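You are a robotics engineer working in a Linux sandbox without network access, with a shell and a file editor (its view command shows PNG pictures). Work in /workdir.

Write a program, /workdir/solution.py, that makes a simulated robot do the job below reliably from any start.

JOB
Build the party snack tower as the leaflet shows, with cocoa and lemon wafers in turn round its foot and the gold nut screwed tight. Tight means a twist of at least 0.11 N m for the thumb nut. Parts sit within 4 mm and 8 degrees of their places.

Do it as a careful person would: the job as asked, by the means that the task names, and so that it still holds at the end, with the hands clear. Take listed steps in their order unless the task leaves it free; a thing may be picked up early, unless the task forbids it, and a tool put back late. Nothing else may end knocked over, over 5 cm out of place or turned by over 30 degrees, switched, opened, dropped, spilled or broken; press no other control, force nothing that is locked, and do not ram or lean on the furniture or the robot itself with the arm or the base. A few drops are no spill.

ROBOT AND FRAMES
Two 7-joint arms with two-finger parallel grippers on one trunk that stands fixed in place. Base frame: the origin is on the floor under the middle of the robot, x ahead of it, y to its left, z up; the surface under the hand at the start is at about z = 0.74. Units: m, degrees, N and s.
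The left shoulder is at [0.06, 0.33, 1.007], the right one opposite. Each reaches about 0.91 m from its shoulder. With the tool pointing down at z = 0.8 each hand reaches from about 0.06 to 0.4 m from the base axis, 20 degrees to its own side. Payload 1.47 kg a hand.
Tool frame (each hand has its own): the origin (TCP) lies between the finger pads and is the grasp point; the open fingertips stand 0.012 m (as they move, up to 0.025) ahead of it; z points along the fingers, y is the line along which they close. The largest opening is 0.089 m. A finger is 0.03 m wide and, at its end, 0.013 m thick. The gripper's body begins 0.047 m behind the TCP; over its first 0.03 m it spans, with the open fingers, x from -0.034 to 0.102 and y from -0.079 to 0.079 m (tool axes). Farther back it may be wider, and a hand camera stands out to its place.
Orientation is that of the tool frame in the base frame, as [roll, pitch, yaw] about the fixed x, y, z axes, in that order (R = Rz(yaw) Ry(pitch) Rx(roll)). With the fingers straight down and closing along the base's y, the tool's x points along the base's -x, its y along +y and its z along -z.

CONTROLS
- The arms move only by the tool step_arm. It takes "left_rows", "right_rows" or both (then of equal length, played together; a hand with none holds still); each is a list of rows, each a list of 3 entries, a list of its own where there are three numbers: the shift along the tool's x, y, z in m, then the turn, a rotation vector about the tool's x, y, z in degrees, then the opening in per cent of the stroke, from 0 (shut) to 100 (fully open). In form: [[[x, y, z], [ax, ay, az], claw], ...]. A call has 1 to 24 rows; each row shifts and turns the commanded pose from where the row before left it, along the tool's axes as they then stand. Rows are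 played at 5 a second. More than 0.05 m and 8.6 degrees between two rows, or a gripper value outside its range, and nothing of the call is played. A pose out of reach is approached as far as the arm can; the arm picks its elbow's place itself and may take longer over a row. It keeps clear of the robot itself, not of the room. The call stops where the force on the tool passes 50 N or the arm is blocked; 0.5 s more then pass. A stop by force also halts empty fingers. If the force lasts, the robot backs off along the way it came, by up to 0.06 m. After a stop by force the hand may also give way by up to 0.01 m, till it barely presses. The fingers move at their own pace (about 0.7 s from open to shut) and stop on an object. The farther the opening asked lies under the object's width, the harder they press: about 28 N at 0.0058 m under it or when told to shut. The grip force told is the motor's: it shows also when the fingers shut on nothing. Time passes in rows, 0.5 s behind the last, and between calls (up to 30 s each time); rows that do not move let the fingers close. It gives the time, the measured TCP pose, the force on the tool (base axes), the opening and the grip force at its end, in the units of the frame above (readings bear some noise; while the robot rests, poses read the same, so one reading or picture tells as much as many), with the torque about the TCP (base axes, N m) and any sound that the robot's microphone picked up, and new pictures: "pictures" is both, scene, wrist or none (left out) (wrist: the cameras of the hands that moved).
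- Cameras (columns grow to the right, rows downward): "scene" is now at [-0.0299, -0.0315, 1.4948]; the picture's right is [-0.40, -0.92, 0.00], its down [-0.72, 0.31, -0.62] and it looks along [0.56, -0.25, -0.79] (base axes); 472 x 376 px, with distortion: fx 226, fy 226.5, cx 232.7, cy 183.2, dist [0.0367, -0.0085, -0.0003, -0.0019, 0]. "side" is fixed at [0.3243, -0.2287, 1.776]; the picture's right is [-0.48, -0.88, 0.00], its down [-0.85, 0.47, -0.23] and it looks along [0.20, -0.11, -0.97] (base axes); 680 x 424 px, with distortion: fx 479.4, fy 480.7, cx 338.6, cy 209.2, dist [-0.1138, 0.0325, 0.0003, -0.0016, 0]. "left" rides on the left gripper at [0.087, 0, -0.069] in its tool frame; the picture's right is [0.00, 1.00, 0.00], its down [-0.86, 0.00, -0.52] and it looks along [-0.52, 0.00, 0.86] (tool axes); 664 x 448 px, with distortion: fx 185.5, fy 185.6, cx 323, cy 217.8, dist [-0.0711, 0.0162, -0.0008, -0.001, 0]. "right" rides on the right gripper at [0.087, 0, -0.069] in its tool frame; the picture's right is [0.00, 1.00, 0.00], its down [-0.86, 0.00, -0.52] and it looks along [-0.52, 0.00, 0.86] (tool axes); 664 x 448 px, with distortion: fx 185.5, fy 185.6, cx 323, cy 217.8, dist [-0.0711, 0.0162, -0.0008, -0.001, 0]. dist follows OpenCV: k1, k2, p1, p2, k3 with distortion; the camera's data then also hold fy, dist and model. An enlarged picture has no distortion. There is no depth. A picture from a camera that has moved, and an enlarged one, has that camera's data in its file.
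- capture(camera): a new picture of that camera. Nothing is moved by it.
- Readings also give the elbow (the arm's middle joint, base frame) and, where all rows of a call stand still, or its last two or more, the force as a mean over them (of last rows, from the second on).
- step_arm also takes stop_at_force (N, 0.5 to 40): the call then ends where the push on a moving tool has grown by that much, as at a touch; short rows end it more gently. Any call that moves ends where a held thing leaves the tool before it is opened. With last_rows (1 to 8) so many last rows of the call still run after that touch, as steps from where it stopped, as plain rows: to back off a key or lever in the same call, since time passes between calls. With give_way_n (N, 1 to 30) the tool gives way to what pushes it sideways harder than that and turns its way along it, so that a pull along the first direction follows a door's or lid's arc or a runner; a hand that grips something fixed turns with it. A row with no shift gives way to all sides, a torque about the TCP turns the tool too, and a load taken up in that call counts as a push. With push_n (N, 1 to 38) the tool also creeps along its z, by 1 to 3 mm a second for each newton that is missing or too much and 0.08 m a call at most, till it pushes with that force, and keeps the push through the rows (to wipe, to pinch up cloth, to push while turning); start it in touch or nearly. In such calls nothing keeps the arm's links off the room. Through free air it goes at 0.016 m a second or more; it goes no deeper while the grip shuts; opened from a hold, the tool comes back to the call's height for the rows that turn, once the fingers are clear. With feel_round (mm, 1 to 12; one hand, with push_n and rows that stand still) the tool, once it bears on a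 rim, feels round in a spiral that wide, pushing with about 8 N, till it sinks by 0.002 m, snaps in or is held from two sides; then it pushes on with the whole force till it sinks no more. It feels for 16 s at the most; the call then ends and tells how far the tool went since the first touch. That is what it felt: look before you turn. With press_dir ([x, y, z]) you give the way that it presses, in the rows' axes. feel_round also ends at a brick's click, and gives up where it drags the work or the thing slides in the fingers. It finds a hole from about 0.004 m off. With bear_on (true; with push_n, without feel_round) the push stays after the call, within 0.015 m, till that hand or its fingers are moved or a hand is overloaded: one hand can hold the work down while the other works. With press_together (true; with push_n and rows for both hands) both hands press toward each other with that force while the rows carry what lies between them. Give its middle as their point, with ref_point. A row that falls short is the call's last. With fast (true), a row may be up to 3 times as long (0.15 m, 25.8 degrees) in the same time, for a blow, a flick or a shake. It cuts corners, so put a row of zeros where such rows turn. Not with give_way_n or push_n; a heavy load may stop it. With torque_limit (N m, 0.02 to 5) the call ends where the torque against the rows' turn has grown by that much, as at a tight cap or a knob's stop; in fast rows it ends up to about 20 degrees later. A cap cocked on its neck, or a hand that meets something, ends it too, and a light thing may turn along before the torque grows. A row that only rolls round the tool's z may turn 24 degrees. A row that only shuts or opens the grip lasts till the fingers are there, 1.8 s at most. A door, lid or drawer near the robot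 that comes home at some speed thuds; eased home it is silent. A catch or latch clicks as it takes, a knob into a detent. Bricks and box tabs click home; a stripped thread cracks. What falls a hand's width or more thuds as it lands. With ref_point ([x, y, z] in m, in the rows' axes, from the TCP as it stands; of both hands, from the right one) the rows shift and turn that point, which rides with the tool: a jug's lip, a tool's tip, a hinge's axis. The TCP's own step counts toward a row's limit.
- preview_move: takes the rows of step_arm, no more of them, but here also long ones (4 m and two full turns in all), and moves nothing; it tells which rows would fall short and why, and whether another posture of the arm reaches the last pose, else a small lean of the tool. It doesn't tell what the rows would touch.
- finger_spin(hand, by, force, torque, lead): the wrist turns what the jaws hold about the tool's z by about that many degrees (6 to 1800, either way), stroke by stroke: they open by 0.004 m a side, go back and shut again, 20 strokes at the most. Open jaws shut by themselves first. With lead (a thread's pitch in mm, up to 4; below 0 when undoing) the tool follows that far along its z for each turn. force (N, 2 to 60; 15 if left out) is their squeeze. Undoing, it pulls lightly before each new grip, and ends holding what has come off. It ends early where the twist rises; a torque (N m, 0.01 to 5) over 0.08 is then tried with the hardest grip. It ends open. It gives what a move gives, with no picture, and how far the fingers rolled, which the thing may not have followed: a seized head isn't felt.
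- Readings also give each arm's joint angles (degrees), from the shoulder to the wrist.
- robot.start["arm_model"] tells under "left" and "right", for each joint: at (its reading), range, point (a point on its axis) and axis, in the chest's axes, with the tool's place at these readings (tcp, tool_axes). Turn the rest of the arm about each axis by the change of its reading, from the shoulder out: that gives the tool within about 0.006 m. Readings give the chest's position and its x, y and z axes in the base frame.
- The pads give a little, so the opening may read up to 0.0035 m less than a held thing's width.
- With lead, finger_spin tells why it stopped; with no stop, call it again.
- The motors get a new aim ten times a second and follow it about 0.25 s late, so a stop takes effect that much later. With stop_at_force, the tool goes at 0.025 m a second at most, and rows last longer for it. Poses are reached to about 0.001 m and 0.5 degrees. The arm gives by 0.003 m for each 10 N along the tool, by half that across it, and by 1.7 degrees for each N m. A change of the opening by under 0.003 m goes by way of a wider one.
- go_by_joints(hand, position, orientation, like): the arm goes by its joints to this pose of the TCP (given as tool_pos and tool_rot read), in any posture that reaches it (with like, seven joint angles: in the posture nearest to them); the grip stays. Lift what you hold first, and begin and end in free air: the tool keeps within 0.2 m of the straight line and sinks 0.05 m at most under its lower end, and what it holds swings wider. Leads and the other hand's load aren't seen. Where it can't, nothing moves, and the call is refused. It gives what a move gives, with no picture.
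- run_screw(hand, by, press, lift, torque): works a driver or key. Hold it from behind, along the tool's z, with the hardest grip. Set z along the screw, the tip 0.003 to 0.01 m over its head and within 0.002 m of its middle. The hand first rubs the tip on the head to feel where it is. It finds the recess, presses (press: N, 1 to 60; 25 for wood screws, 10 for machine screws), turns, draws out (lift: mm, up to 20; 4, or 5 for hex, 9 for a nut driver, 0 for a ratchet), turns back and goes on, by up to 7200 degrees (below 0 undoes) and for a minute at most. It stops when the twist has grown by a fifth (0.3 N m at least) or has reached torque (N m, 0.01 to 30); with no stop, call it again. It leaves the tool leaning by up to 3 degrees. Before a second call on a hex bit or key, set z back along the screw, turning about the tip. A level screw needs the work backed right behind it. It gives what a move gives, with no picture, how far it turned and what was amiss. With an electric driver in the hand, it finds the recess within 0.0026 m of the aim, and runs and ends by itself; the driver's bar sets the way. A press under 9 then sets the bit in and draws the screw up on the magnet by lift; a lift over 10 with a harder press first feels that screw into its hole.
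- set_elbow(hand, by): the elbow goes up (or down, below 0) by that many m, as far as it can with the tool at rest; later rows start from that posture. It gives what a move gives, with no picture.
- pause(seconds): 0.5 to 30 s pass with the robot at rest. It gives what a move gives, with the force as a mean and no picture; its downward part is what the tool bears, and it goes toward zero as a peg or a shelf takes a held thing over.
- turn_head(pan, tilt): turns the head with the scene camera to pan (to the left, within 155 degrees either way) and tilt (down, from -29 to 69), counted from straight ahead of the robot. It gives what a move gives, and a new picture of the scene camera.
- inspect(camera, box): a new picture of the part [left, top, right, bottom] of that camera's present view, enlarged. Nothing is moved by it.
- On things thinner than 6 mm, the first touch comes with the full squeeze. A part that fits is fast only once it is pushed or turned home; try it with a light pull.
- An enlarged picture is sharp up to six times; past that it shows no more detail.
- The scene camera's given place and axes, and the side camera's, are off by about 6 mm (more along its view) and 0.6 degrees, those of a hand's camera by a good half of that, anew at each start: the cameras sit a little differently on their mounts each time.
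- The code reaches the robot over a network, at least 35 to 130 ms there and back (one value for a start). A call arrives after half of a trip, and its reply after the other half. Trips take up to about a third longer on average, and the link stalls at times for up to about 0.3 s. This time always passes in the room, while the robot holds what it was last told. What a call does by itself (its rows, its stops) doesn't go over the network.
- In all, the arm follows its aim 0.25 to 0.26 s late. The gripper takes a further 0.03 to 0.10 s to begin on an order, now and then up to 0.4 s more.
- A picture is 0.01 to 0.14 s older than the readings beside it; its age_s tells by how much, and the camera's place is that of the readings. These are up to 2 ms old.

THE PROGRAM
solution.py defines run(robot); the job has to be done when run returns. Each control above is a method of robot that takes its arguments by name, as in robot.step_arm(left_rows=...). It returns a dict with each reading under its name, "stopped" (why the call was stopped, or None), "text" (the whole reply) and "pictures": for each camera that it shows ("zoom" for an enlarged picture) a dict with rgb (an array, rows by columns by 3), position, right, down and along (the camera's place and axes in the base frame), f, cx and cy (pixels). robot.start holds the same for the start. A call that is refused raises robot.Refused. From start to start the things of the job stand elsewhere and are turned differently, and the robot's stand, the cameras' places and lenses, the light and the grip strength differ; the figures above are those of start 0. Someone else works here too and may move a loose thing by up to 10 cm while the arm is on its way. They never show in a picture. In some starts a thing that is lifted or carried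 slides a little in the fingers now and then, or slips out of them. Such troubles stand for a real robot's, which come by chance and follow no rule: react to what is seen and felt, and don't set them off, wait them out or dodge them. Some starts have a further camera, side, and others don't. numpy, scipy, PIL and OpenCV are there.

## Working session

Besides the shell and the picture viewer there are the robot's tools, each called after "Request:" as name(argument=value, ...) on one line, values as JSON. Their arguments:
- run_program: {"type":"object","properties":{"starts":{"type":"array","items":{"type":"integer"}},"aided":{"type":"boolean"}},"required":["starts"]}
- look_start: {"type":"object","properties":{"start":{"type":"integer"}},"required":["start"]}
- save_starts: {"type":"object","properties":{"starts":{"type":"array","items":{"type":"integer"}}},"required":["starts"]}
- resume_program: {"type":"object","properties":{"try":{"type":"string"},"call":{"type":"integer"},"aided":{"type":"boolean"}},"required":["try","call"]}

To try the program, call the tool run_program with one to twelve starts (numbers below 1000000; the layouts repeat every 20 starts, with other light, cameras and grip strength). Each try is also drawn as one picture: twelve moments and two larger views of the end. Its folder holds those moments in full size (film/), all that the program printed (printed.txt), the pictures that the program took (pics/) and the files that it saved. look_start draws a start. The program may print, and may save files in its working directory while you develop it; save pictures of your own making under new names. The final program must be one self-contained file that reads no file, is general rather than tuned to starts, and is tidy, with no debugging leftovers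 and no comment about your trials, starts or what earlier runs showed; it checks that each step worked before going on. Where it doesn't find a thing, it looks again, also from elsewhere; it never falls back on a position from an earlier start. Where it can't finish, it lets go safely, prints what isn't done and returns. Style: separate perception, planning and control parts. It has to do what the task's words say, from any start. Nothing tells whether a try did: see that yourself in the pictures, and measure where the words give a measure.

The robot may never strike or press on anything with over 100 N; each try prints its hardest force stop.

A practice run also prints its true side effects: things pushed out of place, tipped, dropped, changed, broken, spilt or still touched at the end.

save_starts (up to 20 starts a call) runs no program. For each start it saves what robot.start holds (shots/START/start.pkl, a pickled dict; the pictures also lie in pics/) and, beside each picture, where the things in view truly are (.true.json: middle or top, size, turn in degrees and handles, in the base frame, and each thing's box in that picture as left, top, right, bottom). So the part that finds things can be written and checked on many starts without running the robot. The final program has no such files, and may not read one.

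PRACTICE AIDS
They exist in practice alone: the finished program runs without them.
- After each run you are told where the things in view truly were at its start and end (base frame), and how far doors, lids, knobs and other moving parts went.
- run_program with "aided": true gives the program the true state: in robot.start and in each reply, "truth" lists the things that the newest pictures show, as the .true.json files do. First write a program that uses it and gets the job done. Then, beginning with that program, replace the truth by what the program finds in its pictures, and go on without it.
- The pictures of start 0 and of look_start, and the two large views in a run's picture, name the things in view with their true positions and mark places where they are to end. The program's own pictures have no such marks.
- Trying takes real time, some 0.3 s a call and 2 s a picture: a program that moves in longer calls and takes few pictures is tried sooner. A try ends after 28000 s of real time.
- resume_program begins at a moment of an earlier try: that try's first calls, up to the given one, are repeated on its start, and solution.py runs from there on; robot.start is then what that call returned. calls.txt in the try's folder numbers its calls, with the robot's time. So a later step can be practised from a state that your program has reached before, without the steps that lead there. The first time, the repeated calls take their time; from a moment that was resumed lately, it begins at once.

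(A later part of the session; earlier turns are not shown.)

```bash
cd /workdir; cat src/a_geometry.py src/b_shapes.py
```

```text
"""Builds the party snack tower with a two-armed robot.

The file has five parts: geometry and part models, perception, planning, control and the job itself.
Poses are 4 x 4 matrices in the robot's base frame; lengths are in metres and angles in degrees.
"""
import collections
import contextlib
import functools
import itertools

import cv2
import numpy as np
from scipy.optimize import least_squares
from scipy.spatial.transform import Rotation
from scipy.stats import qmc

# ======================================================================================================
# Geometry
# ======================================================================================================

X, Y, Z = np.eye(3)


def unit(vectors):
    return vectors / np.maximum(np.linalg.norm(vectors, axis=-1, keepdims=True), 1e-12)


def shift(x=0.0, y=0.0, z=0.0):
    pose = np.eye(4)
    pose[:3, 3] = x, y, z
    return pose


def turn(axis, degrees=1.0):
    pose = np.eye(4)
    pose[:3, :3] = Rotation.from_rotvec(np.radians(degrees) * np.asarray(axis, float)).as_matrix()
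    return pose


def pose_of(position, axes):
    """The pose at a position whose axes are nearest to the given columns."""
    pose = shift(*position)
    pose[:3, :3] = Rotation.from_matrix(axes).as_matrix()
    return pose


def inverse(pose):
    return np.linalg.inv(pose)


def raised(pose, height):
    return shift(0, 0, height) @ pose


def carry(pose, points):
    """Maps points by one pose or by a stack of poses."""
    return points @ np.swapaxes(pose[..., :3, :3], -1, -2) + pose[..., None, :3, 3]


def twists(steps):
    """Poses for rows of [shift, rotation vector in radians]."""
    steps = np.atleast_2d(steps)
    poses = np.tile(np.eye(4), (len(steps), 1, 1))
    poses[:, :3, :3] = Rotation.from_rotvec(steps[:, 3:]).as_matrix()
    poses[:, :3, 3] = steps[:, :3]
    return poses


def rotation_between(first, second):
    """Rotation vector in degrees, in the first pose's axes, that turns it into the second."""
    return np.degrees(Rotation.from_matrix(first[:3, :3].T @ second[:3, :3]).as_rotvec())


def distance(first, second):
    return float(np.linalg.norm(first[:3, 3] - second[:3, 3]))


def blend(first, second, share):
    pose = first @ turn(rotation_between(first, second), share)
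    pose[:3, 3] = first[:3, 3] + share * (second[:3, 3] - first[:3, 3])
    return pose


def heading(pose):
    return np.degrees(np.arctan2(pose[1, 0], pose[0, 0]))


def tilt(pose):
    return np.degrees(np.arccos(np.clip(pose[..., 2, 2], -1, 1)))


def pointing_down(yaw=0.0, pitch=0.0):
    """Tool orientation with the fingers down; at yaw 0 the hand camera is on the robot's side."""
    return turn(Z, yaw) @ turn(Y, 180 + pitch)


def polygon(radius, corners=36, centre=(0.0, 0.0), phase=0.0):
    angles = np.radians(phase) + np.arange(corners) * 2 * np.pi / corners
    return np.asarray(centre) + radius * np.c_[np.cos(angles), np.sin(angles)]


def hexagon(across_flats):
    return polygon(across_flats / np.sqrt(3), 6)


def rectangle(length, width, centre=(0.0, 0.0), angle=0.0):
    corners = np.array([[1, -1], [1, 1], [-1, 1], [-1, -1]]) * [length / 2, width / 2] + centre
    return corners @ turn(Z, angle)[:2, :2].T


# ======================================================================================================
# Models of the parts and of the hand
# ======================================================================================================

def along_loop(corners, spacing):
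    """Evenly spread points on a closed outline, and the outline's direction at each."""
    sides = np.roll(corners, -1, 0) - corners
    counts = np.maximum(1, np.round(np.linalg.norm(sides, axis=1) / spacing)).astype(int)
    index = np.repeat(np.arange(len(corners)), counts)
    share = np.concatenate([(np.arange(count) + 0.5) / count for count in counts])
    return corners[index] + share[:, None] * sides[index], unit(sides)[index]


class Solid:
    """A convex block between a lower and an upper outline. A hollow one is cut out of the others."""

    def __init__(self, outline, bottom, top, upper=None, hollow=False, pose=np.eye(4), drawn=True):
        upper = outline if upper is None else upper
        self.lower = carry(pose, np.c_[outline, np.full(len(outline), bottom)])
        self.upper = carry(pose, np.c_[upper, np.full(len(outline), top)])
        self.corners = np.r_[self.lower, self.upper]
        self.sign, self.drawn = -1 if hollow else 1, drawn
        self.walls = unit(np.cross(np.roll(self.lower, -1, 0) - self.lower, self.upper - self.lower))
        self.normals = np.r_[self.walls, [-pose[:3, 2], pose[:3, 2]]]
        self.offsets = (self.normals * np.r_[self.lower, self.lower[:1], self.upper[:1]]).sum(1)

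    def edges(self, spacing=0.004):
        """Rows of point, direction and two wall normals; an edge with normals shows only as an outline."""
        rows = []
        for loop in (self.lower, self.upper):
            if len(loop) > 12:
                points, directions = loop, unit(np.roll(loop, -1, 0) - np.roll(loop, 1, 0))
            else:
                points, directions = along_loop(loop, spacing)
            rows.append(np.c_[points, directions, np.zeros((len(points), 6))])
        rise = self.upper - self.lower
        count = int(np.linalg.norm(rise[0]) / (1.25 * spacing))
        smooth = np.c_[self.walls, np.roll(self.walls, 1, 0)] * (len(rise) > 6)
        rows += [np.c_[self.lower + (k + 0.5) / count * rise, unit(rise), smooth] for k in range(count)]
        return np.vstack(rows)

    def skin(self, spacing):
        """Points that cover the surface."""
        def shares(first, second):
            return np.linspace(0, 1, 2 + int(np.linalg.norm(second - first, axis=-1).max() / spacing))
        loops = [self.lower + share * (self.upper - self.lower) for share in shares(self.lower, self.upper)]
        for cap in (self.lower, self.upper):
            loops += [cap + share * (cap.mean(0) - cap) for share in shares(cap, cap.mean(0))[1:-1]]
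        return np.vstack([np.r_[loop, along_loop(loop, spacing)[0]] for loop in loops])


class Shape:
    """What a kind of thing looks like, how it can lie on the table and under which turns it stays the same."""

    def __init__(self, name, solids, colours=None, symmetry=1, rests=(), outline=None):
        self.name, self.solids, self.colours, self.symmetry = name, solids, colours, symmetry
        self.normals = np.vstack([solid.normals for solid in solids]).astype(np.float32)
        self.offsets = np.concatenate([solid.offsets for solid in solids]).astype(np.float32)
        self.firsts = np.cumsum([0] + [len(solid.offsets) for solid in solids[:-1]])
        self.signs = np.array([solid.sign for solid in solids])
        self.corners = np.vstack([solid.corners for solid in solids])
        self.middle = (self.corners.min(0) + self.corners.max(0)) / 2
        self.radius = np.linalg.norm(self.corners - self.middle, axis=1).max()
        self.height = self.corners[:, 2].max()
        edges = np.vstack([solid.edges() for solid in solids if solid.drawn] + ([] if outline is None else [outline]))
        self.edges = edges[np.unique(edges[:, :3].round(5), axis=0, return_index=True)[1]]
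        self.rests = [np.eye(4)] + [self.laid_down(turn(axis, angle)) for axis, angle in rests]

    def laid_down(self, rotation):
        middle = carry(rotation, self.middle[None])[0]
        return shift(-middle[0], -middle[1], -carry(rotation, self.corners)[:, 2].min()) @ rotation

    def tumbles(self):
        """The different ways to lean on something low, or to lie on top of it."""
        poses = [self.laid_down(turn(axis, angle) @ rest)
                 for rest in self.rests for axis in (X, Y) for angle in (-38, -14, 14, 38)]
        poses += [raised(rest, 0.021) for rest in self.rests]
        heights = np.percentile(carry(np.array(poses), self.corners)[..., 2], (0, 25, 50, 75, 100), axis=1).T
        return [pose for index, pose in enumerate(poses)
                if (np.abs(heights[:index] - heights[index]).max(1) > 0.003).all()]

    def contains(self, points, slack=0.0):
        outside = np.maximum.reduceat(points.astype(np.float32) @ self.normals.T - self.offsets, self.firsts, 1)
        return (outside < slack * self.signs) @ self.signs > 0

    def thickness(self, eye, points):
        """How much of the shape lies between the eye and each of the points."""
        rays = (points - eye).astype(np.float32)
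        slopes = rays @ self.normals.T
        crossings = (self.offsets - self.normals @ eye.astype(np.float32)) / np.where(slopes == 0, 1e-12, slopes)
        enter = np.maximum.reduceat(np.where(slopes < 0, crossings, 0), self.firsts, 1).clip(0, 1)
        leave = np.minimum.reduceat(np.where(slopes >= 0, crossings, 1), self.firsts, 1).clip(0, 1)
        return np.maximum(leave - enter, 0) @ self.signs * np.linalg.norm(rays, axis=1)

    def core(self):
        """Points spread through the inside."""
        points = np.random.default_rng(0).uniform(self.corners.min(0), self.corners.max(0), (4000, 3))
        return points[self.contains(points)][:120]

    def shell(self):
        """Points spread round the outside, a little way off."""
        points = np.random.default_rng(0).uniform(self.corners.min(0) - 0.01, self.corners.max(0) + 0.01, (4000, 3))
        return points[self.contains(points, 0.009) & ~self.contains(points, 0.004)][:80]

    def cloud(self):
        """Points that cover the outside closely."""
        points = np.vstack([solid.skin(0.0022) for solid in self.solids if solid.sign > 0])
        points = points[np.unique((points / 0.001).round(), axis=0, return_index=True)[1]]
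        return points[self.contains(points, 0.0002)].astype(np.float32)

    def spins(self, most=24):
        count = min(self.symmetry, most)
        return np.array([turn(Z, 360 * k / count) for k in range(count)])


def recess(outline, mouth, floor, top, chamfer):
    return [Solid(outline, floor, top - chamfer, hollow=True), Solid(outline, top - chamfer, top, mouth, hollow=True)]


def ring_of_six(radius, height):
    return [turn(Z, 90 + 60 * k) @ shift(radius, 0, height) for k in range(6)]


POCKETS = [pocket @ turn(Z, 90) for pocket in ring_of_six(0.0539, 0.012)]
HOLES = ring_of_six(0.0418, 0.005)
POST_SHOULDER = 0.1355
ROUND = 360
THREAD_PITCH = 1.25  # millimetres
GOLD = {"yellow": 1, "gold": 1, "copper": 1}


def base_shape():
    solids = [Solid(polygon(0.0852, 48), 0, 0.012), Solid(polygon(0.0727, 48), 0.012, 0.034)]
    solids += recess(hexagon(0.0246), hexagon(0.0286), 0.012, 0.034, 0.002)
    for angle in range(90, 450, 60):
        pocket, mouth = (rectangle(0.0215 + extra, 0.0414 + extra, (0.0539, 0), angle) for extra in (0, 0.004))
        solids += recess(pocket, mouth, 0.012, 0.034, 0.002)
    return Shape("base", solids, {"white": 1, "card": 1, "pink": 1}, 6)


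def tier_shape():
    solids = [Solid(polygon(0.0636, 48), 0, 0.005), Solid(polygon(0.0577, 48), 0.005, 0.0175),
              Solid(polygon(0.016, 24), 0.0175, 0.0255), Solid(hexagon(0.0168), 0, 0.0255, hollow=True)]
    for hole in HOLES:
        solids += recess(polygon(0.0105, 16, hole[:2, 3]), polygon(0.0123, 16, hole[:2, 3]), 0.005, 0.0175, 0.0018)
    return Shape("upper tier", solids, {"white": 1, "card": 0.4}, 6)


def star_shape():
    points = polygon(0.0238, 5, (0, 0.062), 90)
    notches = polygon(0.0119, 5, (0, 0.062), 126)
    standing = turn(X, 90)
    solids = [Solid(np.array([(0, 0.062), notches[k - 1], points[k], notches[k]]), -0.0038, 0.0038, pose=standing,
                    drawn=False) for k in range(5)]
    outline = Solid(np.stack([points, notches], 1).reshape(-1, 2), -0.0038, 0.0038, pose=standing).edges(0.003)
    solids.append(Solid(polygon(0.0038, 16), 0, 0.05))
    return Shape("star", solids, {"red": 1}, 2, [(X, 90), (Y, 74.8), (Y, 144)], outline)


def collar_shape(name, inner, height):
    solids = [Solid(polygon(inner + 0.002, 72), 0, height), Solid(polygon(inner, 72), 0, height, hollow=True)]
    return Shape(name, solids, GOLD, ROUND)


def wafer_shape(name, colours):
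    return Shape(name, [Solid(rectangle(0.0392, 0.0192), 0, 0.0912)], colours, 2, [(X, 90), (Y, 90)])


BASE, TIER, STAR = base_shape(), tier_shape(), star_shape()
POST = Shape("post", [Solid(hexagon(0.024), 0, POST_SHOULDER), Solid(hexagon(0.0159), POST_SHOULDER, 0.1585),
                      Solid(polygon(0.0039, 16), 0.1585, 0.1735)], {"wood": 1, "brown": 1}, 6, [(X, 90)])
COCOA = wafer_shape("cocoa wafer", {"cocoa": 1, "brown": 0.5, "card": 0.4, "white": 0.3})
LEMON = wafer_shape("lemon wafer", {"yellow": 1, "gold": 0.5, "card": 0.4, "white": 0.3})
LARGE_COLLAR, SMALL_COLLAR = collar_shape("large collar", 0.0743, 0.034), collar_shape("small collar", 0.0594, 0.03)
COLLARS = (LARGE_COLLAR, SMALL_COLLAR)
ROLL = Shape("mint roll", [Solid(polygon(0.0098, 24), 0.0023, 0.0658),
                           Solid(polygon(0.0098, 24), 0, 0.0023, drawn=False),
                           Solid(polygon(0.0098, 24), 0.0658, 0.069, polygon(0.0095, 24))],
             {"blue": 1, "white": 0.7, "card": 0.3}, ROUND, [(X, 90)])
NUT = Shape("nut", [Solid(polygon(0.0107, 24), 0, 0.015), Solid(polygon(0.0144, 24), 0.015, 0.035),
                    *recess(polygon(0.0043, 16), polygon(0.0055, 16), 0, 0.035, 0.0012)],
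            GOLD, ROUND, [(X, 90), (X, 180)])
HOLDER = Shape("holder", [Solid(rectangle(0.11, 0.048), 0, 0.0233)], {"brown": 1, "cocoa": 0.7, "wood": 0.3}, 2)
SEATS_IN_HOLDER = {POST: shift(-0.03, 0, 0.0045), STAR: shift(0.035, 0, 0.0045)}
STAR.rests[0] = shift(0, 0, 0.0045)  # it stands only in the holder
# Points at which the print on a wrapper is pale, and darker when the part is turned end for end.
WAFER_BAND = np.array([(-side * x, side * 0.00953, z) for side in (1, -1) for x in (0.014, 0.016)
                       for z in np.linspace(0.005, 0.055, 20)])
PALE_PRINT = {COCOA: WAFER_BAND, LEMON: WAFER_BAND,
              ROLL: np.array([(*point, z) for point in polygon(0.00963, 24) for z in np.linspace(0.016, 0.025, 7)])}


def fingertip(opening):
    """How far the fingertips stand ahead of the tool's origin."""
    return np.sqrt(0.055 ** 2 - (opening / 2 - 0.009) ** 2) - 0.0299


def block(x, y, z, upper_y=None):
    """A box given by its spans; its span in y may be another at the upper end."""
    def outline(span):
        return rectangle(x[1] - x[0], abs(span[1] - span[0]), (np.mean(x), np.mean(span)))
    return Solid(outline(y), *z, outline(upper_y or y))


@functools.lru_cache(None)
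def hand_model(millimetres):
    """For an opening: the shape that hides things from the hand camera, and points that cover the whole hand."""
    half, tip = millimetres / 2000, fingertip(millimetres / 1000)
    fingers, limbs, knuckles = [], [], []
    for side in (1, -1):
        def span(inner, outer):
            return side * (half + inner), side * (half + outer)
        fingers += [block((-0.015, 0.015), span(0, 0.007), (tip - 0.04, tip)),
                    block((-0.009, 0.009), span(0.007, 0.013), (tip - 0.04, tip - 0.007)),
                    block((-0.009, 0.009), span(0, 0.031), (tip - 0.06, tip - 0.04), span(0, 0.014))]
        limbs += [block((-0.013, 0.013), (side * 0.008, side * 0.03), (-0.066, tip - 0.042), span(0, 0.016)),
                  block((-0.009, 0.009), span(0, 0.031), (tip - 0.068, tip - 0.06)),
                  block((-0.007, 0.007), (side * 0.05, side * 0.087), (-0.09, -0.045), (side * 0.061, side * 0.075))]
        knuckles += [block((-0.009, 0.009), span(0.02, 0.036), (tip - 0.068, tip - 0.045))]
    palm = Solid(rectangle(0.068, 0.1), -0.08, -0.045, rectangle(0.042, 0.092))
    fittings = [block((-0.056, -0.033), (-0.016, 0.016), (-0.126, -0.08)),
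                block((0.075, 0.111), (-0.015, 0.015), (-0.104, -0.063)),
                block((0.037, 0.085), (-0.005, 0.005), (-0.135, -0.095)),
                block((-0.0375, 0.0375), (-0.05, 0.05), (-0.15, -0.08))]
    wrist = Solid(polygon(0.058, 12), -0.3, -0.15)
    skin = [solid.skin(0.006) for solid in fingers]
    skin += [solid.skin(0.012) for solid in limbs + knuckles + [palm] + fittings]
    return Shape("hand", fingers + limbs + [palm]), np.vstack(skin + [wrist.skin(0.03)]).astype(np.float32)


class Part:
    """One thing on the table, in the hand or on the tower."""

    def __init__(self, shape, pose):
        self.shape, self.pose = shape, pose

    @property
    def middle(self):
        return carry(self.pose, self.shape.middle[None])[0]

    def thickness(self, eye, points):
        back = inverse(self.pose)
        return self.shape.thickness(carry(back, eye[None])[0], carry(back, points))


class Slot:
    """A part's place in the base's frame.

    The part is held `over` that place for a last look, meets a close fit `depth` above it, and may be let go once
    it is within `play` of it.
    """

    def __init__(self, shape, pose, over, depth, play, on_post=True):
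        self.shape, self.pose, self.on_post = shape, pose, on_post
        self.over, self.depth, self.play = over, depth, play


def leaflet_steps():
    """The leaflet's steps in their order; the slots of one step may be filled in any order."""
    tier = shift(0, 0, 0.012 + POST_SHOULDER)
    return [[Slot(POST, shift(0, 0, 0.012), 0.04, 0.022, 0.01)],
            [Slot(wafer, pose, 0.04, 0.022, 0.01, on_post=False) for wafer, pose in zip((COCOA, LEMON) * 3, POCKETS)],
            [Slot(LARGE_COLLAR, shift(0, 0, 0.012), 0.083, 0.022, 0.012, on_post=False)],
            [Slot(TIER, tier, 0.052, 0.023, 0.01)],
            [Slot(NUT, shift(0, 0, 0.173), 0.03, 0.012, 0.0098)],
            [Slot(ROLL, tier @ hole, 0.03, 0.0125, 0.006) for hole in HOLES],
            [Slot(SMALL_COLLAR, tier @ shift(0, 0, 0.005), 0.063, 0.0125, 0.004)],
            [Slot(STAR, shift(0, 0, 0.1917), 0.035, 0.0163, 0.004)]]
```

```bash
cd /workdir; sed -n 1,380p src/c_perception.py
```

```text
# ======================================================================================================
# Perception
# ======================================================================================================

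# Colours as log(red / green), log(blue / green) and log(green), each less that of the table's wood.
PALETTE = {
    "wood": [(-0.06, 0.06, 0.22), (0, 0, 0), (0.02, -0.02, -0.25), (0.04, -0.06, -0.5), (0.02, -0.15, -0.05)],
    "white": [(-0.22, 0.32, 0.6), (-0.22, 0.31, 0.35), (-0.22, 0.31, 0.1), (-0.21, 0.3, -0.3)],
    "card": [(-0.14, 0.22, 0.4), (-0.14, 0.22, 0.15)],
    "pink": [(0.42, 0.49, -0.48), (0.25, 0.42, -0.26), (0.42, 0.45, -1.2)],
    "red": [(1.0, 0.24, -1.05), (0.65, 0.15, -0.7), (0.9, 0.2, -1.6)],
    "brown": [(0.06, 0.08, -0.43), (0.12, 0, -0.7)],
    "cocoa": [(0.04, 0.23, -0.46), (0.18, 0.02, -0.95), (0.08, 0.2, -0.9), (0.2, 0.08, -1.3)],
    "yellow": [(-0.05, -0.6, 0.27), (-0.03, -0.55, -0.1), (-0.1, -0.35, 0.55), (-0.02, -1.0, 0.1)],
    "gold": [(0.14, -0.55, -0.4), (0.2, -1.04, -0.45), (0.2, -0.7, -0.9)],
    "copper": [(0.6, -0.6, -0.9), (0.45, -0.3, -0.7), (0.6, -0.4, -1.3)],
    "blue": [(-0.38, 0.64, -0.82), (-0.28, 0.5, -0.45), (-0.38, 0.64, -1.4), (-0.5, 0.62, -0.2)],
    "black": [(-0.2, 0.3, -1.0), (-0.2, 0.3, -1.6)],
}
OPPONENTS = np.array([[1, -1, 0], [0, -1, 1], [0, 1, 0]], np.float32)
# How far a fit may shift (m) and turn (radians) a part from where it was expected.
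ON_TABLE = np.array([0.008, 0.008, 0, 0, 0, 0.2])
UNDER_TOWER = np.array([0.008, 0.008, 0.001, 0, 0, 0.12])
ON_POST = np.array([0, 0, 0.0005, 0.035, 0.035, 0.06])
SUNK = np.array([0, 0.0015, 0.0015, 0.01, 0, 0.02])
SHIFTED = np.array([0.004, 0.0015, 0.0015, 0.01, 0.012, 0.02])
SWUNG = np.array([0.004, 0.0015, 0.004, 0.02, 0.12, 0.02])
PINCHED = np.array([0.002, 0.001, 0.002, 0.05, 0.05, 0.07])
TWISTED = np.array([0.001, 0.001, 0.001, 0.01, 0.01, 0.2])
UNSETTLED = np.array([0.004, 0.004, 0.004, 0.1, 0.1, 0.1])
PROPPED = np.array([0.007, 0.007, 0.005, 0.2, 0.2, 0.2])
# Parts that the fingers do not square up, and how they may sit in them.
WOBBLES = {LARGE_COLLAR: PINCHED, SMALL_COLLAR: PINCHED, TIER: TWISTED}
RESTARTS = [shift(*offset) @ turn(Z, yaw) for offset in [(0, 0), *polygon(0.013, 4)] for yaw in (0, -28, 28)]
# Agreement above which a fit is beyond doubt, shows a new part, confirms a known one, and below which that is gone.
CLEAR, FOUND, SURE, GONE = 0.58, 0.47, 0.38, 0.27
SOUGHT = (TIER, LARGE_COLLAR, SMALL_COLLAR, LEMON, COCOA, ROLL, NUT, HOLDER, STAR, POST)
FAR = 9.0
DRAWS = np.r_[np.zeros((1, 6)), qmc.Sobol(6, seed=0).random(1024) * 2 - 1]


class Camera:
    """How a hand camera really sits on its mount, and the colour in which it shows the table."""

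    def __init__(self):
        self.correction, self.wood = np.eye(4), None


def camera_pose(picture):
    return pose_of(picture["position"], np.c_[picture["right"], picture["down"], picture["along"]])


class View:
    """One picture of a hand camera, with the hand and its load as they stood in it."""

    def __init__(self, picture, camera, hand):
        self.camera, self.hand, self.load = camera, hand, []
        self.mount = camera_pose(picture)
        self.focal, self.centre = picture["f"], np.array([picture["cx"], picture["cy"]]) - 0.5
        self.size = np.array(picture["rgb"].shape[1::-1])
        self.image = cv2.GaussianBlur(picture["rgb"].astype(np.float32), (0, 0), 0.7) + 8
        self.colours = cv2.transform(np.log(self.image), OPPONENTS)
        if camera.wood is None:
            sample = self.colours[::4, ::4].reshape(-1, 3)
            warmth = sample[:, 0] - sample[:, 1]
            camera.wood = np.median(sample[np.abs(warmth - np.percentile(warmth, 72)) < 0.18], 0)

    @property
    def pose(self):
        return self.mount @ self.camera.correction

    def labels(self):
        """For each pixel, the number of the nearest colour of the palette."""
        weights = np.array([3, 2, 0.7], np.float32)
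        shades = np.vstack(list(PALETTE.values())).astype(np.float32) * weights
        numbers = np.repeat(np.arange(len(PALETTE)), [len(entry) for entry in PALETTE.values()]).astype(np.uint8)
        pixels = ((self.colours - self.camera.wood) * weights).reshape(-1, 3)
        return numbers[(2 * pixels @ shades.T - (shades ** 2).sum(1)).argmax(1)].reshape(self.colours.shape[:2])

    def tint(self, colours):
        return np.array([colours.get(name, 0) for name in PALETTE], np.float32)[self.labels]

    def depths(self, parts):
        """For each pixel, how far ahead of the camera the nearest of the parts is."""
        nearest, pose = np.full(self.labels.shape, FAR, np.float32), self.pose
        for part in parts:
            points = carry(part.pose, part.shape.cloud)
            pixels, ahead = self.project(points), (points - pose[:3, 3]) @ pose[:3, 2]
            inside = ((pixels > 0) & (pixels < self.size)).all(1) & (ahead > 0.03)
            if inside.any():
                dots, gap = np.full_like(nearest, FAR), int(0.0022 * self.focal / ahead[inside].mean())
                np.minimum.at(dots, tuple(pixels[inside].astype(int).T[::-1]), ahead[inside])
                nearest = np.minimum(nearest, cv2.erode(dots, np.ones((max(3, gap + 2) | 1,) * 2)))
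        return nearest

    def likeness(self, shape, covered):
        """For each pixel that is not covered, how much it looks like the shape.

        The post has the table's colour; it is told by its sharp edges.
        """
        tint = self.tint(shape.colours) * ~covered
        if shape is not POST:
            return tint
        fine, coarse = (cv2.GaussianBlur(self.colours[..., 2], (0, 0), blur) for blur in (0.7, 1.6))
        sharpness = np.abs(fine - coarse)
        seams = np.clip((sharpness - 3 * np.median(sharpness)) / 0.008, 0, 1) * cv2.erode(tint, np.ones((7, 7)))
        return cv2.morphologyEx(cv2.blur(seams, (3, 3)), cv2.MORPH_CLOSE, np.ones((13, 13)))

    def project(self, points):
        pose = self.pose
        local = (points - pose[:3, 3]) @ pose[:3, :3]
        return self.focal * local[:, :2] / np.maximum(local[:, 2:], 1e-3) + self.centre

    def shows(self, points, blockers):
        """Which of the points lie in the picture and behind neither the hand nor one of the blockers."""
        pixels, eye = self.project(points), self.pose[:3, 3]
        inside = ((pixels > 4) & (pixels < self.size - 5)).all(1)
        return unhidden(eye, points, [self.hand] + self.load + blockers, inside)

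    def flatten(self, image, chart, height):
        """The image as it falls on a level plane over the chart."""
        lens = np.array([[self.focal, 0, self.centre[0]], [0, self.focal, self.centre[1]], [0, 0, 1]])
        plane = np.array([[0, chart.cell, chart.low[0]], [chart.cell, 0, chart.low[1]], [0, 0, height], [0, 0, 1]])
        return cv2.warpPerspective(image, lens @ inverse(self.pose)[:3] @ plane, chart.size[::-1],
                                   flags=cv2.INTER_LINEAR | cv2.WARP_INVERSE_MAP)


def unhidden(eye, points, blockers, wanted):
    rays, wanted = unit(points - eye), wanted.copy()
    for part in blockers:
        towards = part.middle - eye
        near = np.flatnonzero(wanted & (towards @ towards - (rays @ towards) ** 2 < part.shape.radius ** 2))
        if len(near):
            wanted[near] = part.thickness(eye, points[near]) < 0.0004
    return wanted


def facing_edges(part, eye):
    """Points on the part's edges and outlines as seen from the eye, and their directions."""
    edges = part.shape.edges
    sight = carry(inverse(part.pose), eye[None]) - edges[:, :3]
    edges = edges[(sight * edges[:, 6:9]).sum(1) * (sight * edges[:, 9:]).sum(1) <= 0]
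    return carry(part.pose, edges[:, :3]), edges[:, 3:6] @ part.pose[:3, :3].T


class Trace:
    """The edges that a view should show of a part, and the contrast that it does show across each."""
    STEP = 0.5

    def __init__(self, part, view, others):
        points, directions = facing_edges(part, view.pose[:3, 3])
        shown = view.shows(points, [part] + others)
        self.view, self.points = view, points[shown]
        self.pixels = view.project(self.points)
        self.along = unit(view.project(self.points + 1e-4 * directions[shown]) - self.pixels)
        self.across = self.along[:, ::-1] * [1, -1]
        self.slopes = np.stack([((view.project(self.points + 1e-5 * axis) - self.pixels) * self.across).sum(1)
                                for axis in (X, Y, Z)], 1) / 1e-5
        self.grain = max(1.0, 0.0005 * view.focal / np.linalg.norm(part.middle - view.pose[:3, 3]))

    def jacobian(self, frame):
        """Pixels by which each edge moves for a twist of the part in the given frame."""
        return np.c_[self.slopes @ frame[:3, :3], np.cross(self.points - frame[:3, 3], self.slopes) @ frame[:3, :3]]

    def ridges(self, reach):
        """Offsets across the edges, how clearly an edge shows at each, and the finer place of that edge."""
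        offsets = np.arange(-reach - 1.5, reach + 1.6, self.STEP)
        spots = self.pixels[:, None] + offsets[:, None] * self.across[:, None]
        profile = sum(cv2.remap(self.view.image, (spots + side * self.along[:, None]).astype(np.float32), None,
                                cv2.INTER_LINEAR, borderMode=cv2.BORDER_REPLICATE) for side in (-1.5, 0, 1.5))
        steps = cv2.transform((profile[:, 4:] - profile[:, :-4]) / profile.mean(1, keepdims=True), OPPONENTS)
        contrast = np.sqrt(steps ** 2 @ np.ones(3, np.float32))
        before, here, after = contrast[:, :-2], contrast[:, 1:-1], contrast[:, 2:]
        clarity = ((here >= before) & (here > after)) * here ** 2 / (here ** 2 + 0.06 ** 2)
        finer = 0.5 * self.STEP * (before - after) / np.minimum(before - 2 * here + after, -1e-6)
        return offsets[3:-3], clarity.astype(np.float32), finer

    def nearest(self, reach):
        """Offset and clarity of the best edge near each expected one; the reach widens in close views."""
        reach = round(2 * reach * self.grain) / 2
        offsets, clarity, finer = self.ridges(reach)
        rows, best = np.arange(len(clarity)), (clarity * np.exp(-(offsets / reach) ** 2)).argmax(1)
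        return offsets[best] + finer[rows, best].clip(-0.5, 0.5), clarity[rows, best]


def traces(parts, views, others):
    found = [Trace(part, view, [other for other in parts + others if other is not part])
             for part in parts for view in views]
    return [trace for trace in found if len(trace.points) >= 4]


def best_draw(found, frame, spread):
    """Of many twists within the spread, the one that lays the most edges on edges of the pictures."""
    draws, total = DRAWS * spread, 0
    for trace in found:
        moves = (trace.jacobian(frame) @ draws.T).astype(np.float32)
        reach = int(np.clip(np.abs(moves).max(), 4, 45))
        offsets, clarity, _ = trace.ridges(reach)
        blur = max(0.7, moves.std() / 5) / Trace.STEP
        sharp, wide = (cv2.GaussianBlur(clarity, (0, 1), scale * blur) * 2.5 * blur for scale in (1, 3))
        columns = ((moves + reach) / Trace.STEP + 0.5).clip(0, len(offsets) - 1).astype(np.int32)
        total = total + np.take_along_axis(np.minimum(sharp, 1) - np.minimum(wide, 1), columns, 1).sum(0)
    return draws[np.argmax(total - 0.04 * total.max() * DRAWS ** 2 @ (spread > 0))]


def best_step(found, frame, spread, moved, reach):
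    """The twist that best closes the gaps to the nearest edges, with outliers weighed down."""
    slopes = np.vstack([trace.jacobian(frame) for trace in found]) * spread
    gaps, clarity = (np.concatenate(column) for column in zip(*[trace.nearest(reach) for trace in found]))
    step, prior = np.zeros(6), 6.0
    for _ in range(8):
        weights = clarity / (1 + ((slopes @ step - gaps) / (0.25 * reach)) ** 2)
        step = np.linalg.solve(slopes.T @ (slopes * weights[:, None]) + prior * np.eye(6),
                               slopes.T @ (weights * gaps) - prior * moved / np.maximum(spread, 1e-9))
    return step * spread


def align(parts, views, others, spread, frame=None):
    """Moves the parts as one, within the spread (m and radians in the frame), until their edges match the views."""
    frame = shift(*parts[0].middle) if frame is None else frame
    moved = np.zeros(6)
    for share, reach in ((1, 0), (0.35, 0), (0, 3), (0, 2)):
        found = traces(parts, views, others)
        if not found:
            return
        step = best_step(found, frame, spread, moved, reach) if reach else best_draw(found, frame, share * spread)
        moved += step * (spread > 0)
        motion = frame @ twists(step)[0] @ inverse(frame)
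        frame = motion @ frame
        for part in parts:
            part.pose = motion @ part.pose


def edge_matches(part, views, others):
    """For each point on the edges that the views should show of the part, how well they do, from 0 to 1."""
    matches = [np.zeros(0)]
    for trace in traces([part], views, others):
        gaps, clarity = trace.nearest(2)
        matches.append(clarity * np.exp(-(gaps / trace.grain) ** 2))
    return np.concatenate(matches)


def evidence(part, views, others):
    """The matches of the part's edges, weighed down where the views do not show its colours."""
    others = [other for other in others if other is not part]
    core, tints = carry(part.pose, part.shape.core), [[0.5]]
    for view in views:
        columns, rows = view.project(core[view.shows(core, others)]).round().astype(int).T
        tints.append(np.array([part.shape.colours.get(name, 0) for name in PALETTE])[view.labels[rows, columns]])
    return edge_matches(part, views, others) * min(1, np.concatenate(tints).mean() / 0.5)


def agreement(part, views, others):
    """How well the views show the part at its pose, from 0 to 1; None if they cannot tell."""
    matches = evidence(part, views, others)
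    return float(matches.mean()) if len(matches) >= 25 else None


def calibrate(camera, base, views, others):
    """Finds how the camera sits on its mount from views of the base, and the base's pose with it."""
    for spread in (np.array([0.012, 0.012, 0.006, 0, 0, 0.1]), np.array([0.002, 0.002, 0.002, 0.01, 0.01, 0.02])):
        matches = []
        for view in views:
            seen = Part(BASE, base.pose)
            align([seen], [view], others, spread)
            if (agreement(seen, [view], others) or 0) > SURE:
                trace = Trace(seen, view, others)
                gaps, clarity = trace.nearest(2)
                matches.append((view, carry(inverse(seen.pose), trace.points), trace.across,
                                trace.pixels + gaps[:, None] * trace.across, clarity / np.hypot(1, 2 * gaps)))
        start = base.pose

        def misfit(values):
            camera.correction = twists(values[:6])[0]
            base.pose = shift(*values[6:9]) @ start @ turn(Z, np.degrees(values[9]))
            errors = [((view.project(carry(base.pose, points)) - pixels) * across).sum(1) * weights
                      for view, points, across, pixels, weights in matches]
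            return np.concatenate(errors + [values / np.array([0.002] * 3 + [0.004] * 3 + [0.02] * 3 + [0.2])])
        misfit(least_squares(misfit, np.zeros(10), x_scale=1e-3, max_nfev=20).x)


class Chart:
    """A grid over a piece of the table; rows run along x and columns along y."""

    def __init__(self, low, high, cell):
        self.low, self.cell = np.array(low, float), cell
        self.size = tuple(int(count) for count in (np.array(high) - self.low) / cell)

    def index(self, points):
        cells = ((points[..., :2] - self.low.astype(points.dtype)) / self.cell + 0.5).astype(np.int32)
        return cells[..., 0].clip(0, self.size[0] - 1), cells[..., 1].clip(0, self.size[1] - 1)

    def place(self, row, column):
        return self.low + self.cell * np.array([row, column])

    @property
    def places(self):
        return self.low + self.cell * np.indices(self.size).transpose(1, 2, 0)


def votes(views, images, chart, heights):
    """For each height, the mean of what the views' images hold on the lines of sight through each cell."""
    sums = np.zeros((len(heights), *chart.size, 2), np.float32)
    for view, image in zip(views, images):
        image = cv2.blur(np.dstack([image, 1 - view.tint({"black": 1})]), (2, 2))
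        sums += [view.flatten(image, chart, height) for height in heights]
    return sums[..., 0] / (sums[..., 1] + 0.3)


def colour_votes(views, colour, chart, height):
    return votes(views, [view.tint({colour: 1}) for view in views], chart, [height])[0]


def peaks(score, count):
    """The cells of the highest peaks."""
    rows, columns = np.nonzero((score == cv2.dilate(score, np.ones((9, 9)))) & (score > 0.25))
    return sorted(zip(rows, columns), key=lambda cell: -score[cell])[:count]


def candidates(shape, rest, views, likenesses, chart, table, field, count):
    """Poses on the field at which the views look like the shape within it, but neither beside nor above it."""
    heights = carry(rest, shape.corners)[:, 2]
    levels = heights.min() + np.ptp(heights) * np.array([0.3, 0.6, 0.92])
    maps = votes(views, likenesses, chart, table + np.r_[levels, heights.max() + 0.025])
    half = int(shape.radius / chart.cell) + 4
    cells = np.stack(np.mgrid[-half:half + 1, -half:half + 1], -1).reshape(-1, 2) * chart.cell
    period = 360 / shape.symmetry if tilt(rest) % 180 < 1 else 360
    yaws, scores = np.arange(0, period, min(15, 0.6 / shape.radius)), []
    for yaw in yaws:
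        score = 0
        for level, shares in zip(levels, maps):
            points = carry(inverse(turn(Z, yaw) @ rest), np.c_[cells, np.full(len(cells), level)])
            inside = shape.contains(points, chart.cell / 3).reshape(2 * half + 1, -1).astype(np.float32)
            around = cv2.dilate(inside, np.ones((7, 7))) - inside
            inside, around = inside / max(inside.sum(), 1), around / max(around.sum(), 1)
            score = score + cv2.filter2D(shares, -1, inside - 0.7 * around)
        scores.append(score - 0.5 * cv2.filter2D(maps[3], -1, inside))
    which = np.argmax(scores, 0)
    return [shift(*chart.place(*cell), table) @ turn(Z, yaws[which[cell]]) @ rest
            for cell in peaks(np.max(scores, 0) * field, count)]


def space_votes(shape, views, known, chart, heights):
    """For each cell of the space over the chart, the share of the views that show the shape's colours there.

    A view counts only where no known part hides the cell, and none of a like colour lies behind it.
    """
    colours = {name: min(weight, 0.25) if name in ("white", "card") else weight
               for name, weight in shape.colours.items()}
    alike = [part for part in known
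             if any(weight * part.shape.colours.get(name, 0) > 0.3 for name, weight in colours.items())]
    sums = np.zeros((len(heights), *chart.size, 2), np.float32)
    for view in views:
        depths, eye, along = view.depths(known), view.pose[:3, 3], view.pose[:3, 2]
        tint, weights = view.tint(colours), (1 - view.tint({"black": 1})) * (view.depths(alike) > depths - 1e-3 * (depths == FAR))
        if shape is POST:
            tint = np.where(depths < FAR, tint, view.likeness(POST, depths < FAR))
        image = np.dstack([cv2.blur(np.dstack([tint * weights, weights]), (2, 2)), depths]).astype(np.float32)
        level = (chart.places - eye[:2]) @ along[:2]
        for total, height in zip(sums, heights):
            flat, ahead = view.flatten(image, chart, height), level + (height - eye[2]) * along[2]
            total += flat[..., :2] * ((ahead > 0.03) & (ahead < flat[..., 2]))[..., None]
    return sums[..., 0] / (sums[..., 1] + 0.7)


def best_filled(shape, shares, chart, floor, count):
    """Poses of any tilt at which the space's cells vote for the shape within it, but not round it."""
    random = np.random.default_rng(0)
    core, shell = shape.core[:60] - shape.middle, shape.shell - shape.middle

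    def score(poses):
        points = carry(poses.astype(np.float32), np.r_[core, shell].astype(np.float32))
        levels = np.floor((points[..., 2] - floor) / chart.cell).astype(np.int32)
        filled = np.where(levels < 0, 0, shares[(levels.clip(0, len(shares) - 1), *chart.index(points))])
        return filled[:, :len(core)].mean(1) - 0.6 * filled[:, len(core):].mean(1)
    cells = np.argwhere(shares > 0.4)
    if not len(cells):
```

```bash
cd /workdir; sed -n 380,700p src/c_perception.py
```

```text
    if not len(cells):
        return []
    odds = shares[tuple(cells.T)].astype(float) ** 6
    cells = random.choice(cells, 20000, p=odds / odds.sum())
    poses = twists(np.c_[chart.low + chart.cell * cells[:, 1:], floor + chart.cell * (cells[:, 0] + 0.5),
                         Rotation.random(len(cells), random).as_rotvec()])
    poses[:, :3, 3] -= (poses[:, :3, :3] @ random.choice(core, len(poses))[..., None])[..., 0]
    poses = poses[np.argsort(-score(poses))[:150]]
    for reach in 0.012 * 0.8 ** np.arange(10):
        steps = np.r_[np.zeros((1, 6)), random.normal(0, reach / 2, (40, 6))] / ([1] * 3 + [shape.radius / 1.5] * 3)
        trials = poses[:, None] @ twists(steps)
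        poses = trials[np.arange(len(poses)), score(trials.reshape(-1, 4, 4)).reshape(len(poses), -1).argmax(1)]
    kept = []
    for pose in poses[np.argsort(-score(poses))] @ shift(*-shape.middle):
        if all(shape.contains(carry(inverse(other) @ pose, shape.core), 0.003).mean() < 0.8 for other in kept):
            kept.append(pose)
            if len(kept) == count:
                break
    return kept


def pink_rings(views, chart, table):
    """Poses at which the views show the pink flange of the base."""
    radii = np.hypot(*np.mgrid[-40:41, -40:41]) * chart.cell
    flange, around = (radii > 0.076) & (radii < 0.085), (radii > 0.09) & (radii < 0.1)
    shares = colour_votes(views, "pink", chart, table + 0.012)
    score = cv2.filter2D(shares, -1, flange / flange.sum() - around / around.sum())
    return [shift(*chart.place(*cell), table) for cell in peaks(score, 1)]


def overlap(first, second):
    """Whether two parts would fill the same space."""
    return any(one.shape.contains(carry(inverse(one.pose) @ other.pose, other.shape.core)).mean() > 0.15
               for one, other in ((first, second), (second, first)))


def closest_views(views, point, count=4):
    """The views that have the point in the picture, the nearest first."""
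    having = [view for view in views if view.shows(point[None], [])[0]]
    return sorted(having, key=lambda view: np.linalg.norm(view.pose[:3, 3] - point))[:count]


def fit_from(shape, pose, views, known, spread):
    part = Part(shape, pose)
    align([part], views, known, spread)
    return agreement(part, views, known) or 0, part


def best_of(fits):
    return max(fits, key=lambda fit: fit[0])


def fit_guesses(shape, poses, views, known, spread=ON_TABLE):
    """Fits the shape from each guessed pose; gives (agreement, part), the best first."""
    guesses = [Part(shape, pose) for pose in poses]
    fits = [fit_from(shape, guess.pose, closest_views(views, guess.middle), known, spread)
            for guess in guesses if not any(overlap(guess, other) for other in known)]
    return sorted(fits, key=lambda fit: -fit[0])


def polish(fit, views, known, spread=ON_TABLE):
    """Fits a part anew from poses round about, for as long as that makes a doubtful fit better.

    The sides of the holder and of a lying post match even where their ends do not, so these are always in doubt.
    The post is also tried end for end.
    """
    shape = fit[1].shape
    lying_post = shape is POST and tilt(fit[1].pose) > 45
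    flips = [np.eye(4), shift(0, 0, POST_SHOULDER) @ turn(X, 180)] if lying_post else [np.eye(4)]
    for _ in range(3):
        score, part = fit
        if score < GONE / 1.3 or (score > CLEAR and not lying_post and shape is not HOLDER):
            break
        near, frame = closest_views(views, part.middle), shift(*part.middle) @ turn(Z, heading(part.pose))
        poses = [frame @ restart @ inverse(frame) @ part.pose @ flip for restart in RESTARTS for flip in flips]
        fit = best_of([fit] + [fit_from(shape, pose, near, known, spread) for pose in poses])
        if fit[0] < score + 0.02:
            break
    return fit


def read_print(part, views, others):
    """Turns the pose of a toppled snack end for end if the print on its wrapper runs the other way."""
    def paleness(pose):
        points, shades = carry(pose, PALE_PRINT[part.shape]), [[100]]
        for view in closest_views(views, part.middle):
            columns, rows = view.project(points[view.shows(points, [part] + others)]).round().astype(int).T
            shades.append(view.image[rows, columns].min(1))
        return np.concatenate(shades).mean()
    if part.shape in PALE_PRINT and 40 < tilt(part.pose) < 140:
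        part.pose = max((part.pose, part.pose @ shift(0, 0, part.shape.height) @ turn(X, 180)), key=paleness)


def distinct(fits):
    """The fits from the best down, without those that a better one overlaps."""
    kept = []
    for score, part in sorted(fits, key=lambda fit: -fit[0]):
        if not any(overlap(part, other) for _, other in kept):
            kept.append((score, part))
    return kept


class Tower:
    """The base and the slots filled so far. The post has play in its socket, and all that it bears leans with it."""

    def __init__(self, pose):
        self.pose, self.lean, self.filled = pose, np.eye(4), []

    def place_of(self, slot):
        return self.pose @ (self.lean if slot.on_post else np.eye(4)) @ slot.pose

    def group(self, on_post):
        parts = [Part(slot.shape, self.place_of(slot)) for slot in self.filled if slot.on_post == on_post]
        return parts if on_post else [Part(BASE, self.pose)] + parts

    @property
    def parts(self):
        return self.group(False) + self.group(True)

    @property
    def top(self):
        return max(part.pose[2, 3] + part.shape.height for part in self.parts)

    def follow(self, views, others):
        """Fits the tower to the views from where it was last seen; tells how well they show it."""
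        foot, crown = self.group(False), self.group(True)
        align(foot + crown, views, others, UNDER_TOWER, self.pose)
        self.pose = foot[0].pose
        if crown:
            align(crown, views, others + foot, ON_POST, crown[0].pose)
            self.lean = inverse(self.pose) @ crown[0].pose @ inverse(self.filled[0].pose)
        return self.agreement(views, others)

    def agreement(self, views, others):
        parts = self.parts
        matches = np.concatenate([evidence(part, views, parts + others) for part in parts])
        return matches.sum() / max(len(matches), 60)

    def search(self, views, chart, table, others):
        """Finds the tower anywhere on the chart; tells whether it did."""
        before = self.pose
        for ring in pink_rings(views, chart, table):
            near, fits = closest_views(views, ring[:3, 3], 3), []
            for yaw in range(-24, 25, 12):
                self.pose = ring @ turn(Z, heading(before) + yaw)
                fits.append((self.follow(near, others), self.pose))
            found = best_of(fits)[1]
            fits = []
            for spin in BASE.spins() if self.filled else [np.eye(4)]:
                self.pose, self.lean = found @ spin, np.eye(4)
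                fits.append((self.agreement(near, others) + 0.01 * np.trace(spin), self.pose))
            self.pose = best_of(fits)[1]
            if self.follow(near, others) > SURE:
                return True
        self.pose, self.lean = before, np.eye(4)
        return False


class Scene:
    """What is known of the table: the tower, the loose parts, the bare wood and what stands behind it all."""

    def __init__(self):
        self.chart, self.table = Chart((0.05, -1.0), (1.1, 0.4), 0.003), 0.74
        self.tower, self.loose, self.first_views = Tower(np.eye(4)), [], []
        self.bare, self.backdrop = np.zeros(self.chart.size, bool), np.full(self.chart.size, POST.height, np.float32)

    @property
    def field(self):
        """The cells between the table's front edge and the backdrop."""
        return (self.backdrop < 0.04) & np.logical_or.accumulate(self.bare.sum(1) > 15)[:, None]

    def parts(self, but=None):
        return self.tower.parts + [part for part in self.loose if part is not but]

    def having(self, shape):
        return [part for part in self.loose if part.shape is shape]

    def follow_tower(self, views):
        self.tower.pose[2, 3] = self.table
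        return (self.tower.follow(views, self.loose) > SURE
                or self.tower.search(views, self.chart, self.table, self.loose))

    def follow(self, part, views):
        """Fits a loose part to the views from where it was last seen; tells how well they show it, if they can."""
        near, others = closest_views(views, part.middle), self.parts(but=part)
        trial = Part(part.shape, part.pose)
        turnable = part.shape.symmetry < ROUND or 20 < tilt(part.pose) < 160
        align([trial], near, others, 0.5 * ON_TABLE * [1, 1, 1, 1, 1, turnable])
        score = agreement(trial, near, others)
        if score is not None:
            score, trial = polish((score, trial), near, others)
            if score > FOUND:
                part.pose = trial.pose
        return score

    def check(self, parts, views):
        """Fits the parts to the views and forgets those that are gone; tells whether all are still there."""
        scores = [self.follow(part, views) for part in parts]
        gone = [part for part, score in zip(parts, scores) if score is not None and score < GONE]
        self.forget(gone)
        return not gone

    def examine(self, slot, views):
        """The part that the views show in or on the slot, if any, and whether it sits as it should."""
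        place = self.tower.place_of(slot)
        others = [part for part in self.parts() if part.shape is not slot.shape or distance(part.pose, place) > 0.01]
        poses = [place @ shift(0, 0, share * slot.depth) for share in (0, 0.5, 1)]
        if slot.shape in COLLARS:
            angle = np.degrees(slot.depth / slot.shape.radius / 2)
            poses += [poses[1] @ spin @ turn(X, angle) for spin in BASE.spins()]
        fits = fit_guesses(slot.shape, poses, views, others, UNSETTLED)
        if not fits or fits[0][0] < SURE:
            return None, False
        error = inverse(place) @ fits[0][1].pose
        aside = np.linalg.norm(carry(error, slot.shape.middle[None])[0] - slot.shape.middle)
        return fits[0][1], bool(aside < 0.0035 and tilt(error) < (2.5 if slot.shape in COLLARS else 6))

    def likely_poses(self, shape, rests, views, count):
        """Poses in any of the rests at which the views look like the shape."""
        likenesses = [view.likeness(shape, view.depths(self.parts()) < FAR) for view in views]
        return [pose for rest in rests
                for pose in candidates(shape, rest, views, likenesses, self.chart, self.table, self.field, count)]

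    def stray_poses(self, shape, views):
        """Poses of any tilt, low over the table or anywhere on the tower, at which the views look like the shape."""
        chart = Chart(self.chart.low, self.chart.place(*self.chart.size), 0.004)
        heights = np.arange(chart.cell / 2, self.tower.top - self.table + 2 * shape.radius, chart.cell)
        near = np.linalg.norm(chart.places - self.tower.pose[:2, 3], axis=-1) < 0.17
        region = self.field[self.chart.index(chart.places)] & (near | (heights[:, None, None] < 0.11))
        shares = space_votes(shape, views, self.parts(), chart, self.table + heights)
        return best_filled(shape, shares * region, chart, self.table, 16)

    def holder_poses(self, shape, views):
        """The poses in which the shape may stand in the holder, or for the holder itself, under a standing star."""
        if shape is HOLDER:
            return [star @ spin @ inverse(SEATS_IN_HOLDER[STAR])
                    for star in self.likely_poses(STAR, STAR.rests[:1], views, 2) for spin in STAR.spins()]
        if shape not in SEATS_IN_HOLDER:
            return []
        return [holder.pose @ spin @ SEATS_IN_HOLDER[shape] @ turn(Z, yaw) for holder in self.having(HOLDER)
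                for spin in HOLDER.spins() for yaw in range(0, 360 // shape.symmetry, 20)]

    def plausible(self, score, part, views):
        """Whether a new part is well in sight and has room; one that is not upright must not have shown at first."""
        near, known = closest_views(views, part.middle), self.parts()
        if len(near) < 2 or len(edge_matches(part, near, known)) < 60 or any(overlap(part, other) for other in known):
            return False
        before = agreement(part, closest_views(self.first_views, part.middle), []) or 0
        return tilt(part.pose) < 5 or before < 0.7 * score

    def seek(self, shape, count, views, fallen, least):
        """Fits of new parts of the shape: standing, or if they may have fallen, also lying or propped up."""
        known, fits, seats = self.parts(), [], self.holder_poses(shape, views)
        standing = 0 if seats and shape is not HOLDER else 1
        stages = [(shape.rests[:standing], seats, ON_TABLE, 1.0), (shape.rests[standing:], [], ON_TABLE, 1.0),
                  (shape.tumbles, [], PROPPED, 0.92)]
        for rests, places, spread, belief in stages if fallen and shape is not HOLDER else stages[:1]:
            poses = places + self.likely_poses(shape, rests, views, count + 4)
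            guesses = [fit for fit in fit_guesses(shape, poses, views, known, spread) if self.plausible(*fit, views)]
            for guess in distinct(guesses)[:count + 2]:
                score, part = polish(guess, views, known, spread)
                if belief * score > least and self.plausible(score, part, views):
                    fits = distinct(fits + [(belief * score, part)])[:count]
                if sum(score > CLEAR for score, _ in fits) == count:
                    return fits
        return fits

    def missing(self, wanted):
        return [shape for shape in SOUGHT if len(self.having(shape)) < wanted.count(shape)]

    def take_stock(self, views, wanted, fallen=False, least=FOUND):
        """Checks the known parts and seeks the missing ones of the wanted shapes; gives the doubtful finds."""
        self.check(list(self.loose), views)
        doubtful = []
        for shape in self.missing(wanted):
            fits = self.seek(shape, wanted.count(shape) - len(self.having(shape)), views, fallen, least)
            for _, part in fits:
                read_print(part, views, self.parts())
                self.loose.append(part)
            doubtful += [part for score, part in fits if score < CLEAR or tilt(part.pose) > 0.01]
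        return doubtful

    def forget(self, parts):
        self.loose = [part for part in self.loose if part not in parts]

    def map_table(self, views):
        """Marks the bare wood, and the heights of the leaning leaflets and of the wall behind the table."""
        self.first_views = views
        wood, white = (colour_votes(views, colour, self.chart, self.table) for colour in ("wood", "white"))
        self.bare = cv2.morphologyEx(np.uint8(wood > 0.45), cv2.MORPH_OPEN, np.ones((3, 3))) > 0
        xs = self.chart.low[0] + self.chart.cell * np.arange(self.chart.size[0])
        paper = np.uint8(white > 0.55) * (xs > self.tower.pose[0, 3] + 0.1)[:, None]
        paper = cv2.morphologyEx(cv2.dilate(paper, np.ones((1, 7))), cv2.MORPH_OPEN, np.ones((5, 65)))
        paper[np.flatnonzero(self.bare.sum(1) > 15).max():] = 0
        covered = paper.any(0)
        front = np.percentile(xs[paper.argmax(0)[covered]], 15) if covered.any() else np.inf
        self.backdrop = np.outer(np.clip(2.1 * (xs - front), 0, 0.36), covered)
        self.backdrop[np.flatnonzero(self.bare.sum(1) > 15).max() + 3:] = 1.0


def follow_load(load, view, others):
    """Fits a part in the fingers to the view; it may have slid down, or less likely aside or round, since last seen."""
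    tool, fits = view.hand.pose, []
    pads = pose_of(carry(tool, 0.018 * Z[None])[0], np.c_[np.cross(tool[:3, 1], Z), tool[:3, 1], Z])
    changes = [(drop, 0, SUNK, 0.92 if drop else 1) for drop in np.arange(0, 0.025, 0.003)]
    changes += [(0, 0, SHIFTED, 0.85)]
    changes += [(drop, swing, SWUNG, 0.6) for drop in (0, 0.007) for swing in (0, -12, 12, -26, 26)]
    count = max(len(edge_matches(Part(load.shape, tool @ load.pose), [view], others)), 20)
    for drop, swing, spread, belief in changes:
        part = Part(load.shape, raised(pads @ turn(Y, swing) @ inverse(pads) @ tool @ load.pose, -drop))
        for share in (1, 0.3) if load.shape in WOBBLES else (0,):
            align([part], [view], others, np.maximum(spread, share * WOBBLES.get(load.shape, 0)), pads)
        matches = edge_matches(part, [view], others)
        score = matches.sum() / max(len(matches), count)
        doubt = np.abs(part.pose - tool @ load.pose)[:3, 3] @ [3.0, 3.0, 1.2]
        fits.append((belief * (score - GONE) - doubt, score, part))
    _, score, part = best_of(fits)
    if score > SURE:
        load.pose = inverse(tool) @ part.pose
    view.load = [Part(load.shape, tool @ load.pose)]
    return score
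```

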